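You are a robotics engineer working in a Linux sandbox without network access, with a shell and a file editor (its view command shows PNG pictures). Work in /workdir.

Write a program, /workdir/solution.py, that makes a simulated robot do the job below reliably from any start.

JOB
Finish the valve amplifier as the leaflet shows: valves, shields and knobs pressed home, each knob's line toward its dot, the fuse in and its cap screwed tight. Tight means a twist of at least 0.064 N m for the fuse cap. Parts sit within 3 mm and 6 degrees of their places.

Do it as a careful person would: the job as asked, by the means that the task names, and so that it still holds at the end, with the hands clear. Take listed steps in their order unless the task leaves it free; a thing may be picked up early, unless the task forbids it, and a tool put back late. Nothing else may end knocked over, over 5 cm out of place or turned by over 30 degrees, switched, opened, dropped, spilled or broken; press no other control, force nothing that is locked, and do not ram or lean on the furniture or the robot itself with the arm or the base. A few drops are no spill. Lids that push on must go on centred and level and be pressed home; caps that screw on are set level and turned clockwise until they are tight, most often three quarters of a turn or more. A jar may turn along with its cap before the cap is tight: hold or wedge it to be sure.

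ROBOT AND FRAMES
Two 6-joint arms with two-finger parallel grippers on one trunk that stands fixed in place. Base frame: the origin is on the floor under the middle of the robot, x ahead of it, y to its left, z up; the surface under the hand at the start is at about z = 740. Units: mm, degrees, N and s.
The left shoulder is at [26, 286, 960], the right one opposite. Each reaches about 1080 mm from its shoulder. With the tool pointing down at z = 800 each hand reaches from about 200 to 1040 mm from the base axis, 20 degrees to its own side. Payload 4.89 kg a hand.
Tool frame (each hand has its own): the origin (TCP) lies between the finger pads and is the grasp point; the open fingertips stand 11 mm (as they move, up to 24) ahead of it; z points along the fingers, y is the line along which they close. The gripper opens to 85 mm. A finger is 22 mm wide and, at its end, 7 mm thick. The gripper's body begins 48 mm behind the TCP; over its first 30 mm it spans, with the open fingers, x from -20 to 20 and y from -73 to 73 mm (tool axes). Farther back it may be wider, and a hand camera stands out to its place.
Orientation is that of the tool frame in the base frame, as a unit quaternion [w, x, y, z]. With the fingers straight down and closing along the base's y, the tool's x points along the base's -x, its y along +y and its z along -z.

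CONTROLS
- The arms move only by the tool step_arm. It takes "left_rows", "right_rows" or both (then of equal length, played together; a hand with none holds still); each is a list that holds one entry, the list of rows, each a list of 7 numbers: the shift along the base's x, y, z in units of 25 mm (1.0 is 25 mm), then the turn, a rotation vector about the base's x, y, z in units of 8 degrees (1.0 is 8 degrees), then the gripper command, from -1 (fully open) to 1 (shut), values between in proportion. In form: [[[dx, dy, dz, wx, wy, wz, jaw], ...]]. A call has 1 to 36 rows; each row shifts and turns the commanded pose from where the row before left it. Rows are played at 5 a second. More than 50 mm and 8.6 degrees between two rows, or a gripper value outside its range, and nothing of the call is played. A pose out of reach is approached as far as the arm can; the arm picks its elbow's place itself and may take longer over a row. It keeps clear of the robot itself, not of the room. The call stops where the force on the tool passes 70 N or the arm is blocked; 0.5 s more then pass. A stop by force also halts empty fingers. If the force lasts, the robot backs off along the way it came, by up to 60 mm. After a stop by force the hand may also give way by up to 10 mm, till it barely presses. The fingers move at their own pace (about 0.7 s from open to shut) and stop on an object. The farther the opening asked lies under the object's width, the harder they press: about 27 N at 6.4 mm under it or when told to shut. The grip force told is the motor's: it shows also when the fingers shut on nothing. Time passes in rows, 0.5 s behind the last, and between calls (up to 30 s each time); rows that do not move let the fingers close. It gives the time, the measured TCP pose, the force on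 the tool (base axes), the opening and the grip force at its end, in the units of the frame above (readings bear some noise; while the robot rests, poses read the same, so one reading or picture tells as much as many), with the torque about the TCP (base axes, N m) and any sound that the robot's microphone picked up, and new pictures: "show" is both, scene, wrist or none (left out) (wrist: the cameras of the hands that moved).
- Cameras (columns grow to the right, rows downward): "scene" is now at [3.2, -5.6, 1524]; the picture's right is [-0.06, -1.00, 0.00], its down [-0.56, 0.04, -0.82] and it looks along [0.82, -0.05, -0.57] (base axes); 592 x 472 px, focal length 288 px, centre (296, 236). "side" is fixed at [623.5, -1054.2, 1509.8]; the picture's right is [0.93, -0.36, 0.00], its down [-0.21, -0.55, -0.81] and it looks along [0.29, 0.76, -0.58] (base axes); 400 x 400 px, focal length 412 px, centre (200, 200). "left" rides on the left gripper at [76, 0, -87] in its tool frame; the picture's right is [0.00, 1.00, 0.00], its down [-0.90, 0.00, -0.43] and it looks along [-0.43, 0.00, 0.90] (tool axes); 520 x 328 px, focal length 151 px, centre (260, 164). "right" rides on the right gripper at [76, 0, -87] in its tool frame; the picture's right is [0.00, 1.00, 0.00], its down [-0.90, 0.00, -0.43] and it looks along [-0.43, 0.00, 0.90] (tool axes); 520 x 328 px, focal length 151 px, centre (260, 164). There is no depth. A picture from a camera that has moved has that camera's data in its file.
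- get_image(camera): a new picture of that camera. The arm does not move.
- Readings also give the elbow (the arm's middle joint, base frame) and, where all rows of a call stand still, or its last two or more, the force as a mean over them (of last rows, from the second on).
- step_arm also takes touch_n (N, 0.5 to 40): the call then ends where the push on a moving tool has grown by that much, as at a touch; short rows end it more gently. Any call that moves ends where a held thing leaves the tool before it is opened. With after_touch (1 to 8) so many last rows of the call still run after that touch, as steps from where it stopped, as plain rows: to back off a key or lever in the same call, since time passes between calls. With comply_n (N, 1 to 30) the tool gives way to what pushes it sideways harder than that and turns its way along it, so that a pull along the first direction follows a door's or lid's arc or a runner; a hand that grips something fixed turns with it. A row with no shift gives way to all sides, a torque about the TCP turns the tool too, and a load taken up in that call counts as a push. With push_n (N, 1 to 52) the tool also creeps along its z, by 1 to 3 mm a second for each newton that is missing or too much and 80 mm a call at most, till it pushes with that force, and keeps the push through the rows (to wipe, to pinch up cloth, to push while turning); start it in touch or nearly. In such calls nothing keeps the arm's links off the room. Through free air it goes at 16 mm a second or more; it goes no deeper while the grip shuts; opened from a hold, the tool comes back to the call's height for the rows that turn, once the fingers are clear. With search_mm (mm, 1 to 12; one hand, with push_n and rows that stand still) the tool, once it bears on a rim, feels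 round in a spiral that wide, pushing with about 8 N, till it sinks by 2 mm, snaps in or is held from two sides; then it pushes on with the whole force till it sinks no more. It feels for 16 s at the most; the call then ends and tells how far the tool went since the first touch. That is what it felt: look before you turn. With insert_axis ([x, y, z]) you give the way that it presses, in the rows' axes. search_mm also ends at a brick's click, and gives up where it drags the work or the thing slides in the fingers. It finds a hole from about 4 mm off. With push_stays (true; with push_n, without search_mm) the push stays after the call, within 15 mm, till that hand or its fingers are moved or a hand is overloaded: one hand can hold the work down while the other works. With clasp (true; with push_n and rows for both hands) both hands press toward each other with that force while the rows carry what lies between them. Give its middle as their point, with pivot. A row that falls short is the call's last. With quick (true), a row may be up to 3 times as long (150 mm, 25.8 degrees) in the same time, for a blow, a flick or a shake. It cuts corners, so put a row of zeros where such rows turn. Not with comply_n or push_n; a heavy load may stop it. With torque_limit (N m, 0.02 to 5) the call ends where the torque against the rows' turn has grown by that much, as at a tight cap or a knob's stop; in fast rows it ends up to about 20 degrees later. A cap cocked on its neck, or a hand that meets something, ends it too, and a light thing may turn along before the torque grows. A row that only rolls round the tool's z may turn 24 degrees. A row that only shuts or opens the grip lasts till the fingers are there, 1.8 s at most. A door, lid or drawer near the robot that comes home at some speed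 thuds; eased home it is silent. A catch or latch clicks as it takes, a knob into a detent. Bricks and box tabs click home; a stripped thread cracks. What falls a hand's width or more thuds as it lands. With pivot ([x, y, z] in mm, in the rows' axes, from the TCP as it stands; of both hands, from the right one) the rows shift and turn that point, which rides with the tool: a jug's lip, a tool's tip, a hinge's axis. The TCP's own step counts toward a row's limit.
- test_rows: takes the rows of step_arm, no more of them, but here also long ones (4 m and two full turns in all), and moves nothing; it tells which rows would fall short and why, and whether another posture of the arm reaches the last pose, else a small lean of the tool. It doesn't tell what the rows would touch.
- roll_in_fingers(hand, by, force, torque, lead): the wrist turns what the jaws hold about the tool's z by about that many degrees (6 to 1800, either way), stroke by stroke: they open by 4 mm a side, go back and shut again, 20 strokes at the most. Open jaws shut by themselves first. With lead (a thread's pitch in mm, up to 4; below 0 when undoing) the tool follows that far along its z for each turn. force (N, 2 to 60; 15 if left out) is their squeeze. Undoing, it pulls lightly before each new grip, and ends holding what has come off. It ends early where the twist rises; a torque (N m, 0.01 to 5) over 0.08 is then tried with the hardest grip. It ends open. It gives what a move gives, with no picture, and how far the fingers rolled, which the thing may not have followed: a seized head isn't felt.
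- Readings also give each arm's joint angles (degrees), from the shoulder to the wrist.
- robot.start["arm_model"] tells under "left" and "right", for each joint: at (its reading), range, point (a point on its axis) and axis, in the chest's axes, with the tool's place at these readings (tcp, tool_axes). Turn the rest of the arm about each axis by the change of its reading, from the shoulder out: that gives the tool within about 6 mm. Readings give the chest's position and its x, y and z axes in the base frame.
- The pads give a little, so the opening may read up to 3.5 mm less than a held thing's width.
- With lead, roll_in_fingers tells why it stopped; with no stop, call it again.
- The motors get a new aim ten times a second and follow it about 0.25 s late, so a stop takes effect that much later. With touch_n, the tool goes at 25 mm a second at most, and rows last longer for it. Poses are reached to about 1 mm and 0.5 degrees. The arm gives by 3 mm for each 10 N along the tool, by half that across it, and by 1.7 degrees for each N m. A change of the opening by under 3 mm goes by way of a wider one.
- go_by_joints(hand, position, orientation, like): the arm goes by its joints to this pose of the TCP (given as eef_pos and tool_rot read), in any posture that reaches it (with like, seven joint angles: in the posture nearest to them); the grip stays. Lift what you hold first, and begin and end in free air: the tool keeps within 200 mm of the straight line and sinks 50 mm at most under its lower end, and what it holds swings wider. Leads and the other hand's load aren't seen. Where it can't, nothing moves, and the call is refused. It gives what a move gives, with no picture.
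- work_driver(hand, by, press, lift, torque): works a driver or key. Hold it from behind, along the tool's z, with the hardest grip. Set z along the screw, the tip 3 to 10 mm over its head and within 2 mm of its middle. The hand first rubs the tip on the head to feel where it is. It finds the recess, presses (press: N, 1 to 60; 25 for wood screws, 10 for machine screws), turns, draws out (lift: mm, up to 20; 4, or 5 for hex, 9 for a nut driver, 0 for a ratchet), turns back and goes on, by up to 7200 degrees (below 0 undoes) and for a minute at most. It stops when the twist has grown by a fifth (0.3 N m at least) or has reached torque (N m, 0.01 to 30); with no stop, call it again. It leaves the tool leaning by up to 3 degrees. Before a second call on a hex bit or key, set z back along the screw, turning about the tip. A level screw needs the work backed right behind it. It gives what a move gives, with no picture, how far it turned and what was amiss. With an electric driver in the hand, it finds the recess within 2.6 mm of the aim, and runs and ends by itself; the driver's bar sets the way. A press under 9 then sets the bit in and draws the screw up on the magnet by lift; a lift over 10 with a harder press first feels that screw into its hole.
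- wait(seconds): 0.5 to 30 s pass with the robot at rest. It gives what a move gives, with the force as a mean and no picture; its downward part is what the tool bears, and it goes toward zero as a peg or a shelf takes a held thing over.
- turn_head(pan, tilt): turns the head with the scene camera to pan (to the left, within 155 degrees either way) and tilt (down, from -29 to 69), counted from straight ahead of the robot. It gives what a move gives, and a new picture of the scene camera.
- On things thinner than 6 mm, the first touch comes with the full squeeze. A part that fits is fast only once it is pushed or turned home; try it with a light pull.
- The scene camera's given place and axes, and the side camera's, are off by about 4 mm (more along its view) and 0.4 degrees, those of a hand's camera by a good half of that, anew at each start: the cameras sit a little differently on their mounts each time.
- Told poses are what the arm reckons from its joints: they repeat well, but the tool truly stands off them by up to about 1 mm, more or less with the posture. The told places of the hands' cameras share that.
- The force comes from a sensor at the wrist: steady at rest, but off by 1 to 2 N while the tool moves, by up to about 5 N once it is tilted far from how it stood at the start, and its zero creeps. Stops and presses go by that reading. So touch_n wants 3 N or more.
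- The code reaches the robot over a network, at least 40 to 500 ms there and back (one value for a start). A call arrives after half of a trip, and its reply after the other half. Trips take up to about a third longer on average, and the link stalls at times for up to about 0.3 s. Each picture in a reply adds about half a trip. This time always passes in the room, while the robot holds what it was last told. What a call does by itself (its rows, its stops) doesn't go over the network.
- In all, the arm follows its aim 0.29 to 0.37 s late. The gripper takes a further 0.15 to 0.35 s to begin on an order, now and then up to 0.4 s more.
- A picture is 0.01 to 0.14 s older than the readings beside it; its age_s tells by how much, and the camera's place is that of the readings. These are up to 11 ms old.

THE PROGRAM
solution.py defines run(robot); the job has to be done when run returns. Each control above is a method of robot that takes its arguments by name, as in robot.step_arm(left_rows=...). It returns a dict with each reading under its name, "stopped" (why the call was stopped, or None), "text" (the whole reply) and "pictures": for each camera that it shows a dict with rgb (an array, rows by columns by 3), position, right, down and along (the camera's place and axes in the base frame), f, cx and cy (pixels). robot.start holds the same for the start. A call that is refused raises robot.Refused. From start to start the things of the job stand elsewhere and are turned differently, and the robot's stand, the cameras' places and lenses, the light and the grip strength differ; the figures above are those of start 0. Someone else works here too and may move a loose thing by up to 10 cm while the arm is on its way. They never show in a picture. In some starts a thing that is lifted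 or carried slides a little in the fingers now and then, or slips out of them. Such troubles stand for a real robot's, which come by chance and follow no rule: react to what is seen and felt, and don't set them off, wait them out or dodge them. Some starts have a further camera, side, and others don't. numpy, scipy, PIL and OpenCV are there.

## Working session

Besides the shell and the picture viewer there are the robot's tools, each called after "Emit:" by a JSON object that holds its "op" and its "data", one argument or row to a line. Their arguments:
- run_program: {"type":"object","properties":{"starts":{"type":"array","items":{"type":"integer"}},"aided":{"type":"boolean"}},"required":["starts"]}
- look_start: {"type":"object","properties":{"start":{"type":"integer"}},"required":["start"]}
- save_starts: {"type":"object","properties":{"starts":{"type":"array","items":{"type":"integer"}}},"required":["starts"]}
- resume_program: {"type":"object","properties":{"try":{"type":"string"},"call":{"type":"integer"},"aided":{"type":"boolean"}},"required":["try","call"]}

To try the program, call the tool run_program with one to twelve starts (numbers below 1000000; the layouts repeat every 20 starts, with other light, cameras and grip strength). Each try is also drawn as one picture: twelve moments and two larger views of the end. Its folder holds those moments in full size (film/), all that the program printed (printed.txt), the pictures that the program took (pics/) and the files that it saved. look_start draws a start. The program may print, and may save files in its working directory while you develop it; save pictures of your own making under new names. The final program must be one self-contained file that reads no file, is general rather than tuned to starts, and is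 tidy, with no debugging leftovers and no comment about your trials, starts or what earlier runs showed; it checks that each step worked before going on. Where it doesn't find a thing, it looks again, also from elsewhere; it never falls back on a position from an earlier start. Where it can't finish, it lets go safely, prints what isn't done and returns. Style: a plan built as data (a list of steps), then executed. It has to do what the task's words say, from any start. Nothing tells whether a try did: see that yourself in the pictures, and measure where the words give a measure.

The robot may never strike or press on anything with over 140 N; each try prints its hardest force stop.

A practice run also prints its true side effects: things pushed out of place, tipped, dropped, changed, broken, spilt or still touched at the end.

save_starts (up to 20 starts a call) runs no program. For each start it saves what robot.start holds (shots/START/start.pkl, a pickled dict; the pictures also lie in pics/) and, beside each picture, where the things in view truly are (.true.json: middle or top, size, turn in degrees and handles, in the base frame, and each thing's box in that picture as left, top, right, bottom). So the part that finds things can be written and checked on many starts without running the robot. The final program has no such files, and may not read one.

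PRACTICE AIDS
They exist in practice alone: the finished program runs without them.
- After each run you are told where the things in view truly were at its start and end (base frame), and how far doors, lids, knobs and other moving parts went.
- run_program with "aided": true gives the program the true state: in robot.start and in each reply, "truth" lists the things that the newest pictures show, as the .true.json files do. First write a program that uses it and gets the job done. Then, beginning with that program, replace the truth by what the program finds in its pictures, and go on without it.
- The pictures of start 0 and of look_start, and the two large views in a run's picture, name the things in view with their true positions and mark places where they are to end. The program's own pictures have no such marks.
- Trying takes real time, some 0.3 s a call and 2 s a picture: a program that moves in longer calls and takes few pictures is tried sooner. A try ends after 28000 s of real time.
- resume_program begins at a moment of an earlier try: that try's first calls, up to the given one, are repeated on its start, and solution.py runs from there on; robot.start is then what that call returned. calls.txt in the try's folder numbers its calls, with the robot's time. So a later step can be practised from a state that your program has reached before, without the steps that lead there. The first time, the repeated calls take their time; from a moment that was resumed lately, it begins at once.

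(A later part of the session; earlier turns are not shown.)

Emit:
{"op": "run_program", "data": {
  "starts": [40,49],
  "aided": true
}}

```text
start 40: the program ran to its end; ended at 979 s after 329 calls; force stops 0; side effects: none; picture: runs/012_start40/film.png
truly, at the start (base frame, mm): power valve middle [676.0, 282.0, 799.0], turned 83.0 degrees; power valve middle [906.0, -11.0, 799.0], turned 127.0 degrees; rectifier valve middle [906.0, 101.0, 789.0], turned -60.0 degrees; small valve middle [735.0, 225.0, 788.0], turned -90.0 degrees; small valve middle [800.0, 225.0, 788.0], turned -90.0 degrees; small valve middle [865.0, 225.0, 788.0], turned -90.0 degrees; valve shield middle [921.0, -102.0, 781.0], turned -124.0 degrees; valve shield middle [900.0, -227.0, 781.0], turned 43.0 degrees; valve shield middle [932.0, -379.0, 781.0], turned -180.0 degrees; fuse cap middle [923.0, -469.0, 761.0], turned -142.0 degrees; control knob middle [784.0, -310.0, 758.0], turned -102.0 degrees; control knob middle [776.0, -408.0, 758.0], turned 26.0 degrees; control knob middle [735.0, -536.0, 749.0], turned -103.0 degrees; control knob middle [659.0, -440.0, 758.0], turned 16.0 degrees; valve rack middle [785.0, 195.0, 757.0], turned -90.0 degrees; amplifier chassis middle [760.0, -70.0, 800.0], turned -90.0 degrees
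truly, at the end (base frame, mm): power valve middle [818.0, -8.0, 844.0], turned 8.0 degrees; power valve middle [818.0, -70.0, 844.0], turned 157.0 degrees; rectifier valve middle [818.0, -131.0, 834.0], turned -134.0 degrees; small valve middle [752.0, -75.0, 823.0], turned -120.0 degrees; small valve middle [752.0, -15.0, 823.0], turned -120.0 degrees; small valve middle [752.0, 45.0, 823.0], turned -90.0 degrees; valve shield middle [752.0, -75.0, 829.0], turned -155.0 degrees; valve shield middle [752.0, -15.0, 829.0], turned 89.0 degrees; valve shield middle [752.0, 45.0, 829.0], turned -180.0 degrees; fuse cap middle [752.0, -155.0, 817.0], turned -123.0 degrees; control knob middle [696.0, 50.0, 806.0], turned -89.0 degrees; control knob middle [696.0, -145.0, 806.0], turned -89.0 degrees; control knob middle [696.0, -15.0, 806.0], turned -89.0 degrees; control knob middle [696.0, -80.0, 806.0], turned -90.0 degrees
Couldn't screw the fuse cap tight: there is no room to grip the fuse cap.
The amplifier is finished.
t 979 calls 329 pics 174 real 1364

start 49: the program ran to its end; ended at 1855 s after 700 calls; force stops 2, the hardest at 103 N; side effects: none; picture: runs/012_start49/film.png
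truly, at the start (base frame, mm): power valve middle [608.0, 169.0, 790.0], turned -32.0 degrees; power valve middle [690.0, 418.0, 799.0], turned -169.0 degrees; rectifier valve middle [924.0, 280.0, 789.0], turned 30.0 degrees; small valve middle [735.0, 375.0, 788.0], turned -90.0 degrees; small valve middle [800.0, 375.0, 788.0], turned -90.0 degrees; small valve middle [865.0, 375.0, 788.0], turned -90.0 degrees; valve shield middle [843.0, -228.0, 781.0], turned -115.0 degrees; valve shield middle [755.0, -357.0, 754.0], turned 2.0 degrees; valve shield middle [862.0, -393.0, 772.0], turned 142.0 degrees; fuse cap middle [637.0, -211.0, 761.0], turned -2.0 degrees; control knob middle [773.0, -240.0, 758.0], turned -54.0 degrees; control knob middle [817.0, -127.0, 758.0], turned -141.0 degrees; control knob middle [899.0, 134.0, 758.0], turned 59.0 degrees; control knob middle [812.0, -291.0, 758.0], turned 51.0 degrees; valve rack middle [785.0, 345.0, 757.0], turned -90.0 degrees; amplifier chassis middle [760.0, 80.0, 800.0], turned -90.0 degrees
truly, at the end (base frame, mm): amplifier fuse middle [688.0, 345.0, 769.0], turned -90.0 degrees; power valve middle [818.0, 80.0, 844.0], turned -77.0 degrees; power valve middle [818.0, 142.0, 844.0], turned 116.0 degrees; rectifier valve middle [818.0, 18.0, 834.0], turned -45.0 degrees; small valve middle [752.0, 75.0, 823.0], turned -120.0 degrees; valve shield middle [752.0, 195.0, 829.0], turned -100.0 degrees; valve shield middle [755.0, -357.0, 754.0], turned 2.0 degrees; valve shield middle [752.0, 135.0, 829.0], turned -157.0 degrees; fuse cap middle [637.0, -211.0, 761.0], turned -2.0 degrees; control knob middle [773.0, -240.0, 758.0], turned -54.0 degrees; control knob middle [817.0, -127.0, 758.0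], turned -141.0 degrees; control knob middle [899.0, 134.0, 758.0], turned 59.0 degrees; control knob middle [812.0, -291.0, 758.0], turned 51.0 degrees
Couldn't find the parts: the right arm didn't get through (stopped in row 13 (right hand): the force on the tool passed its limit at 103 N (the readings are from after the stop); the commanded pose is now the measured one).
Couldn't look again: the right arm didn't get through (stopped in row 13 (right hand): the force on the tool passed its limit at 79 N (the readings are from after the stop); the commanded pose is now the measured one).
Couldn't fit the shield V3: the valve shield couldn't be picked up.
Couldn't fit the shield V3: the valve shield couldn't be picked up.
Couldn't fit the shield V3: the valve shield couldn't be picked up.
Couldn't look again: the fuse can't be looked at.
Couldn't fit the shield V3: the valve shield couldn't be picked up.
Couldn't look again: the fuse can't be looked at.
Couldn't fit the shield V3: the valve shield couldn't be picked up.
Couldn't look again: the fuse can't be looked at.
Not done: fit the shield V3; fit the fuse; fit the fuse cap; screw the fuse cap tight; fit the gain knob; turn the gain knob to its dot; fit the bass knob; turn the bass knob to its dot; fit the treble knob; turn the treble knob to its dot; fit the level knob; turn the level knob to its dot; take the hands clear
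t 1855 calls 700 pics 502 real 2172
```

```bash
cd /workdir && cut -c1-230 runs/012_start40/notes.txt | grep -v "let_go" | head -150
```

```text
9 26 calibrate -> left [ 0.4 -0.2  0.4  0.2 -0.2  0.1] [759.8 -70.  793.2] -90.2
13 36     step_arm ["stopped in row 11 (left hand): the force on the tool changed by as much as was asked; the commanded pose now lies on the row's line, as far along as t"]
13 36 TOUCH left -1.1 793.2 [0.2, -0.2, 0.3] 0.0
21 59 calibrate -> right [-1.8 -1.2 -1.1  0.2  0.   0.1] [760.5 -69.7 793. ] -89.9
25 69     step_arm ["stopped in row 11 (right hand): the force on the tool changed by as much as was asked; the commanded pose now lies on the row's line, as far along as "]
25 69 TOUCH right -0.7 793.0 [-0.1, 0.0, 1.0] 0.0
39 104 refit_chassis -> share 0.8 [760.  -70.2 793.6] -90.0
39 104 survey -> 15 [] [967.5 -70.  740. ]
42 123 inspect -> power valve True trust 0.9 err [ 0.5  0.6 -1. ] tilt 0/0
42 123 pick_up left power valve [676.5 282.6 798. ] tilt 0.0 pitch 0.0 cost -0.1 left power valve
43 126 close_on err [ 0.3  0.7 -1. ] tilt 0/0 open 44
47 136 close_on -> True 29.6
48 138 pick_up -> True 29.6
49 142 refit_chassis -> share 0.9 [759.2 -69.9 793.6] -90.2
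52 150     step_arm ['the left tool went since the first touch: [0.3, -0.5, -7.4]', 'heard: snap', 'stopped in row 5 (left hand): it sank and bears again, or is held from two sides; the commanded pose is now the measured one']
52 150 press -> True foot [-61.7  59.2   0.5]
54 153 confirm evidence 0.7 err [-0.6 -0.  -0.4] tilt 0/0
56 158 confirm 0.7 1.4 err [-0.6 -0.  -0.4] tilt 0/0
59 169 inspect -> power valve True trust 0.9 err [ 0.6  0.8 -1. ] tilt 0/0
59 169 pick_up right power valve [906.6 -10.2 798. ] tilt 0.0 pitch 15.0 cost 1.4 right power valve
60 174 close_on err [ 0.8  0.8 -1. ] tilt 0/0 open 44
64 182 close_on -> True 30.0
65 184 pick_up -> True 30.0
66 187 refit_chassis -> share 0.9 [760.5 -70.1 793.6] -89.9
69 195     step_arm ['the right tool went since the first touch: [0.4, -1.2, -7.3]', 'heard: snap', 'stopped in row 5 (right hand): it sank and bears again, or is held from two sides; the commanded pose is now the measured one']
69 195 press -> True foot [-0.7 57.  -0. ]
71 198 confirm evidence 0.8 err [ 0.5 -0.  -0.4] tilt 0/0
73 204 confirm 0.8 1.8 err [ 0.5 -0.  -0.4] tilt 0/0
76 219 inspect -> rectifier valve True trust 0.6 err [-0.6  0.6 -1. ] tilt 0/0
76 219 pick_up left rectifier valve [905.4 101.6 788. ] tilt 0.0 pitch 15.0 cost 3.7 rectifier
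77 223 close_on err [-0.2  0.2 -1. ] tilt 0/0 open 44
81 232 close_on -> True 29.6
82 234 pick_up -> True 29.6
83 239 refit_chassis -> share 0.9 [759.6 -69.5 793.6] -90.2
86 247     step_arm ['the left tool went since the first touch: [-0.7, -1.7, -10.6]', 'heard: snap', 'stopped in row 5 (left hand): it sank and bears again, or is held from two sides; the commanded pose is now the measured one']
86 247 press -> True foot [63.2 58.2 -2.1]
88 250 confirm evidence 0.2 err [-0.6 -0.8 -0.4] tilt 0/2
90 259 confirm 0.2 0.9 err [-0.6 -0.8 -0.4] tilt 0/2
92 266 inspect -> small valve True trust 0.8 err [0.4 0.6 1.2] tilt 0/0
92 266 pick_up left small valve [865.4 225.6 789.2] tilt 0.0 pitch 0.0 cost -0.4 valve V1
93 268 close_on err [0.1 0.4 1.2] tilt 0/0 open 33
97 277 close_on -> True 21.2
98 279 pick_up -> True 21.2
99 283 refit_chassis -> share 0.9 [759.7 -70.4 793.6] -90.2
102 290     step_arm ['the left tool went since the first touch: [0.2, -0.1, -5.6]', 'heard: snap', 'stopped in row 5 (left hand): it sank and bears again, or is held from two sides; the commanded pose is now the measured one']
102 290 press -> True foot [-115.5   -8.6    0.2]
104 294 confirm evidence 0.0 err [ 0.2 -0.4  0.4] tilt 0/0
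106 299 confirm 0.0 0.0 err [ 0.2 -0.4  0.4] tilt 0/0
108 305 inspect -> small valve True trust 0.8 err [ 0.  -0.1  1.2] tilt 0/0
108 305 pick_up left small valve [800.  224.9 789.2] tilt 0.0 pitch 0.0 cost -0.0 valve V2
109 307 close_on err [-0.2  0.1  1.2] tilt 0/0 open 33
113 316 close_on -> True 20.8
114 318 pick_up -> True 20.8
115 321 refit_chassis -> share 0.9 [759.8 -70.  793.6] -90.2
118 329     step_arm ['the left tool went since the first touch: [0.2, 0.0, -7.6]', 'heard: snap', 'stopped in row 5 (left hand): it sank and bears again, or is held from two sides; the commanded pose is now the measured one']
118 329 press -> True foot [-54.5  -7.    0.7]
120 332 confirm evidence 0.0 err [-0.  -0.   0.4] tilt 0/1
122 339 confirm 0.0 0.0 err [-0.  -0.   0.4] tilt 0/1
124 343 inspect -> small valve True trust 0.8 err [0.5 0.1 1.2] tilt 0/0
124 343 pick_up left small valve [735.5 225.1 789.2] tilt 0.0 pitch 0.0 cost 0.1 valve V3
125 346 close_on err [0.3 0.3 1.2] tilt 0/0 open 33
129 354 close_on -> True 20.8
130 356 pick_up -> True 20.8
131 360 refit_chassis -> share 1.0 [760.  -70.  793.6] -90.2
134 368     step_arm ['the left tool went since the first touch: [0.2, 0.0, -5.0]', 'heard: snap', 'stopped in row 5 (left hand): it sank and bears again, or is held from two sides; the commanded pose is now the measured one']
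134 368 press -> True foot [ 5.7 -7.6 -0.1]
136 371 confirm evidence 0.0 err [-0.  -0.   0.4] tilt 0/0
138 378 confirm 0.0 0.2 err [-0.  -0.   0.4] tilt 0/0
141 389 inspect -> valve shield True trust 0.8 err [ 0.4 -0.3 -1.3] tilt 0/0
143 398 inspect -> valve shield True trust 0.6 err [ 0.5 -0.1 -1.3] tilt 0/0
143 398 pick_up right valve shield [ 932.4 -379.3  779.7] tilt 0.0 pitch 0.0 cost 0.7 shield V1
144 402 close_on err [ 0.5 -0.  -1.3] tilt 0/0 open 41
148 411 close_on -> True 29.2
149 413 pick_up -> True 29.2
150 418 refit_chassis -> share 0.9 [760.8 -69.4 793.6] -89.9
153 426     step_arm ['the right tool went since the first touch: [-0.2, -0.7, -0.7]', 'heard: snap', 'stopped in row 5 (right hand): it sank and bears again, or is held from two sides; the commanded pose is now the measured one']
153 426 press -> True foot [-114.3   -7.1    1.2]
155 430 confirm evidence 0.1 err [ 0.6  0.6 -0.3] tilt 0/0
157 438 confirm 0.1 0.7 err [ 0.6  0.6 -0.3] tilt 0/0
159 444 inspect -> valve shield True trust 0.6 err [ 0.9 -0.1 -1.3] tilt 0/0
161 448 inspect -> valve shield True trust 0.6 err [ 0.9  0.3 -1.3] tilt 0/0
161 448 pick_up right valve shield [ 900.9 -226.7  779.7] tilt 0.0 pitch 0.0 cost 1.4 shield V2
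162 453 close_on err [ 0.9  0.2 -1.3] tilt 0/0 open 41
166 461 close_on -> True 28.3
167 463 pick_up -> True 28.3
168 466 refit_chassis -> share 0.9 [760.7 -69.9 793.6] -90.0
171 475     step_arm ['the right tool went since the first touch: [0.0, 0.9, -0.8]', 'heard: snap', 'stopped in row 5 (right hand): it sank and bears again, or is held from two sides; the commanded pose is now the measured one']
171 475 press -> True foot [-55.4  -7.4   3.7]
173 478 confirm evidence 0.0 err [ 0.6  0.1 -0.3] tilt 0/0
175 484 confirm 0.0 0.7 err [ 0.6  0.1 -0.3] tilt 0/0
177 493 inspect -> valve shield True trust 0.6 err [ 0.6  0.1 -1.3] tilt 0/0
177 493 pick_up right valve shield [ 921.6 -101.9  779.7] tilt 0.0 pitch 15.0 cost 3.1 shield V3
178 500 close_on err [ 0.5  0.4 -1.3] tilt 0/0 open 41
182 508 close_on -> True 29.2
183 509 pick_up -> True 29.2
184 514 refit_chassis -> share 1.0 [760.7 -69.8 793.6] -89.9
187 524     step_arm ['the right tool went since the first touch: [-2.4, 0.3, -13.5]', 'heard: snap', 'stopped in row 5 (right hand): it sank and bears again, or is held from two sides; the commanded pose is now the measured one']
187 524 press -> True foot [ 4.5 -7.1  3.2]
189 527 confirm evidence 0.6 err [ 0.7  0.2 -0.3] tilt 0/0
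191 532 confirm 0.6 0.8 err [ 0.7  0.2 -0.3] tilt 0/0
193 541 inspect -> fuse True trust 0.6 no truth
193 541 pick_up right fuse [689.4 195.6 770. ] tilt 0.0 pitch 0.0 cost 1.7 fuse
194 545 close_on err [-0.  0.  1.] tilt 0/0 open 18
198 552 close_on -> True 6.3
199 554 pick_up -> True 6.3
200 558 refit_chassis -> share 0.9 [760.1 -69.8 793.6] -89.9
203 569     step_arm ['the right tool went since the first touch: [-1.4, -0.8, 0.1]', 'stopped in row 5 (right hand): it sank and bears again, or is held from two sides; the commanded pose is now the measured one']
203 569 press -> False foot [85.9 -7.9 -0.3]
205 572 confirm evidence 0.0 err [0.3 0.2 0.1] tilt 0/0
207 580 confirm 0.0 0.0 err [0.3 0.2 0.1] tilt 0/0
209 586 inspect -> fuse cap True trust 0.8 err [ 0.1 -0.5 -0.5] tilt 0/0
209 586 pick_up right fuse cap [ 923.1 -469.5  760.5] tilt 0.0 pitch 0.0 cost 0.1 fuse cap
210 590 close_on err [-0.   0.1 -0.5] tilt 0/0 open 35
214 598 close_on -> True 22.9
215 599 pick_up -> True 22.9
216 604 refit_chassis -> share 0.9 [760.5 -69.9 793.6] -89.9
219 614     step_arm ['the right tool went since the first touch: [-0.2, -0.1, 0.0]', 'stopped in row 5 (right hand): it sank and bears again, or is held from two sides; the commanded pose is now the measured one']
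219 614 press -> False foot [85.1 -8.2 14.7]
221 617 confirm evidence 0.2 err [0.6 0.1 0.1] tilt 0/0
223 626 confirm 0.2 1.1 err [0.6 0.1 0.1] tilt 0/0
223 626 screw_tight RAISED Trouble('there is no room to grip the fuse cap')
223 626 free_hands
239 662 refit_chassis -> share 0.8 [760.2 -69.9 793.6] -89.9
241 669 inspect -> power valve False trust 0.2 err [-10.8 -48.   -0.4] tilt 0/0
241 669 survey -> 16 [] [968.6 -69.9 740. ]
244 676 refit_chassis -> share 0.9 [760.4 -69.9 793.6] -89.9
244 676 close_on err [0.5 0.1 0.1] tilt 0/0 open 35
248 684 close_on -> True 22.9
249 723     roll_in_fingers ['fingers rolled: 540.0', 'strokes: 5']
250 770     roll_in_fingers ['fingers rolled: 520.0', 'strokes: 6', 'stopped: the twist at the wrist rose to the torque asked for']
253 776 inspect -> control knob True trust 0.8 err [ 0.4  0.8 -0. ] tilt 0/0 yaw -1.3
255 780 inspect -> control knob True trust 0.7 err [ 1.6  0.2 -0. ] tilt 0/0 yaw -0.3
255 780 pick_up right control knob [ 784.4 -309.2  758. ] tilt 0.0 pitch 0.0 cost 0.5 gain knob
256 784 close_on err [ 0.4  0.6 -0. ] tilt 0/0 yaw -0.7 open 38
260 792 close_on -> True 20.8
261 793 pick_up -> True 20.8
262 798 refit_chassis -> share 0.9 [760.5 -69.5 793.6] -89.9
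265 804     step_arm ['the right tool went since the first touch: [0.0, -0.4, -0.7]', 'heard: snap', 'stopped in row 5 (right hand): it sank and bears again, or is held from two sides; the commanded pose is now the measured one']
265 804 press -> True foot [-119.6  -63.9    2.2]
267 807 confirm evidence 0.7 err [ 0.4  0.4 -0.9] tilt 0/0 yaw -0.9
270 820 confirm 0.7 1.6 err [ 0.4  0.4 -0.9] tilt 0/0 yaw -0.9
272 824 refit_chassis -> share 0.9 [760.5 -69.8 793.6] -90.0
272 824 point_at_dot -> err [ 0.4  0.2 -0.9] tilt 0/0 yaw 0.1 1.1
274 831 inspect -> control knob True trust 0.8 err [ 0.6  0.3 -0. ] tilt 0/0 yaw -0.3
276 835 inspect -> control knob True trust 0.7 err [ 1.4  0.8 -0. ] tilt 0/0 yaw -1.7
276 835 pick_up right control knob [ 736.4 -535.2  749. ] tilt 0.0 pitch 0.0 cost 0.4 bass knob
277 838 close_on err [ 1.5  0.8 -0. ] tilt 0/0 yaw -0.8 open 38
281 846 close_on -> True 20.4
282 847 pick_up -> True 20.4
283 852 refit_chassis -> share 0.9 [760.4 -69.  793.6] -90.0
```

```bash
cd /workdir && cut -c1-260 runs/012_start49/notes.txt | head -32; grep -n "valve shield" runs/012_start49/notes.txt | cut -c1-200 | sed -n '8,30p'
```

```text
9 25 calibrate -> left [ 1.3  0.6 -0.9 -0.2  0.   0.2] [760.   80.  792.8] -90.1
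13 35     step_arm ["stopped in row 10 (left hand): the force on the tool changed by as much as was asked; the commanded pose now lies on the row's line, as far along as t"]
13 35 TOUCH left -0.0 792.8 [-0.2, -1.2, 0.8] 0.0
21 60 calibrate -> right [ 1.8  0.2 -3.1  0.   0.3 -0.1] [760.7  80.1 793.6] -90.0
25 69     step_arm ["stopped in row 11 (right hand): the force on the tool changed by as much as was asked; the commanded pose now lies on the row's line, as far along as "]
25 69 TOUCH right -1.0 793.6 [-0.5, -0.1, 1.1] 0.0
39 102 refit_chassis -> share 0.8 [760.4  80.1 793.5] -90.0
44 120 inspect -> valve shield True trust 0.3 err [ 3.3 -1.  -0.1] tilt 91/90
45 124     step_arm ['stops so far: 1, the hardest at 103 N', 'stopped in row 13 (right hand): the force on the tool passed its limit at 103 N (the readings are from after the stop); the commanded pose is now the ']
45 124 inspect RAISED Trouble("the right arm didn't get through (stopped in row 13 (right hand): the force on the tool passed its limit at 103 N (the readings are from after the stop); the commanded pose is now the measured one)")
45 124 survey RAISED Trouble("the right arm didn't get through (stopped in row 13 (right hand): the force on the tool passed its limit at 103 N (the readings are from after the stop); the commanded pose is now the measured one)")
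45 124 free_hands
46 125     step_arm ['stops so far: 1, the hardest at 103 N']
47 126     step_arm ['stops so far: 1, the hardest at 103 N']
48 127     step_arm ['stops so far: 1, the hardest at 103 N']
49 129     step_arm ['stops so far: 1, the hardest at 103 N']
50 130     step_arm ['stops so far: 1, the hardest at 103 N']
51 132     step_arm ['stops so far: 1, the hardest at 103 N']
52 133     step_arm ['stops so far: 1, the hardest at 103 N']
53 134     step_arm ['stops so far: 1, the hardest at 103 N']
54 136     step_arm ['stops so far: 1, the hardest at 103 N']
55 137     step_arm ['stops so far: 1, the hardest at 103 N']
56 141     step_arm ['stops so far: 1, the hardest at 103 N']
57 143     step_arm ['stops so far: 1, the hardest at 103 N']
58 145     step_arm ['stops so far: 1, the hardest at 103 N']
59 147     step_arm ['stops so far: 1, the hardest at 103 N']
60 149     step_arm ['stops so far: 1, the hardest at 103 N']
61 151     step_arm ['stops so far: 1, the hardest at 103 N']
62 153     step_arm ['stops so far: 1, the hardest at 103 N']
63 156     step_arm ['stops so far: 1, the hardest at 103 N']
64 157     step_arm ['stops so far: 1, the hardest at 103 N']
65 160     step_arm ['stops so far: 1, the hardest at 103 N']
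258:210 549 inspect -> valve shield True trust 0.6 err [ 1.  -0.3 -0.8] tilt 0/0
259:210 549 pick_up right valve shield [ 863.  -393.3  771.2] tilt 0.0 pitch 0.0 cost 2.5 shield V2
287:229 604 inspect -> valve shield True trust 0.4 err [ 2.1 -1.1 -0. ] tilt 91/90
288:229 604 pick_up right valve shield [ 757.1 -358.1  754. ] tilt 90.5 pitch 45.0 cost 5.1 [ 570.9 -120.   739.5]
301:238 630 inspect -> valve shield True trust 0.3 err [ 2.  -1.  -0.1] tilt 91/90
302:238 630 pick_up right valve shield [ 757.  -358.   753.9] tilt 90.6 pitch 45.0 cost 8.3 [ 570.9 -120.   739.5]
315:247 654 inspect -> valve shield True trust 0.4 err [ 2.3 -1.5 -0.1] tilt 91/90
316:247 654 pick_up right valve shield [ 757.3 -358.5  753.9] tilt 91.1 pitch 45.0 cost 10.9 [ 570.9 -120.   739.5]
329:256 677 inspect -> valve shield True trust 0.3 err [ 2.3 -1.9 -0.1] tilt 90/90
330:256 677 pick_up right valve shield [ 757.3 -358.9  753.9] tilt 90.3 pitch 45.0 cost 14.2 [ 570.9 -120.   739.5]
343:265 703 inspect -> valve shield True trust 0.4 err [ 2.2 -1.4 -0.2] tilt 91/90
344:265 703 pick_up right valve shield [ 757.2 -358.4  753.8] tilt 90.7 pitch 45.0 cost 17.1 [ 570.9 -120.   739.5]
357:274 728 inspect -> valve shield True trust 0.3 err [ 2.1 -1.9 -0.2] tilt 91/90
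358:274 728 pick_up right valve shield [ 757.1 -358.9  753.8] tilt 90.5 pitch 45.0 cost 20.3 [ 570.9 -120.   739.5]
371:283 754 inspect -> valve shield True trust 0.4 err [ 2.1 -1.3 -0.1] tilt 90/90
372:283 754 pick_up right valve shield [ 757.1 -358.3  753.9] tilt 90.3 pitch 45.0 cost 23.1 [ 570.9 -120.   739.5]
385:292 780 inspect -> valve shield True trust 0.3 err [ 2.4 -1.2 -0.2] tilt 91/90
386:292 780 pick_up right valve shield [ 757.4 -358.2  753.8] tilt 90.7 pitch 45.0 cost 26.3 [ 570.9 -120.   739.5]
417:317 840 inspect -> valve shield True trust 0.4 err [ 2.2 -0.7 -0.2] tilt 90/90
418:317 840 survey -> 15 [('valve shield', [757.0, -358.0, 754.0], 90, np.float64(0.42))] [974.2  92.  740. ]
424:322 852 inspect -> valve shield True trust 0.4 err [ 2.7 -0.7 -0.1] tilt 90/90
425:322 852 pick_up right valve shield [ 757.7 -357.7  753.9] tilt 90.2 pitch 45.0 cost 29.1 [ 571.  -120.2  739.5]
438:331 877 inspect -> valve shield True trust 0.4 err [ 2.6 -0.3 -0.1] tilt 90/90
```

```bash
cd /workdir; ls; wc -l src/*.py; cat build.sh
```

```text
__pycache__
build.sh
data
dev_collect.py
dev_log.py
dev_main.py
lib0.py
nets
pics
runs
shots
solution.py
src
src_old1
src_old2
start0
tools
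v
   138 src/10_geometry.py
   201 src/20_kit.py
   169 src/30_arm.py
   132 src/40_view.py
    97 src/45_network.py
   157 src/48_parts.py
    87 src/50_travel.py
   215 src/60_grips.py
   157 src/70_setup.py
   221 src/80_work.py
    52 src/90_plan.py
   554 src/99_weights.py
  2180 total
#!/bin/sh
# build.sh [dev [TRUSTING]] : src -> solution.py
cd /workdir; cat src/*.py > solution.py
[ "$1" = dev ] && { echo "TRUSTING = ${2:-0}"; cat dev_log.py dev_main.py; } >> solution.py
python3 -m py_compile solution.py && wc -l solution.py
```

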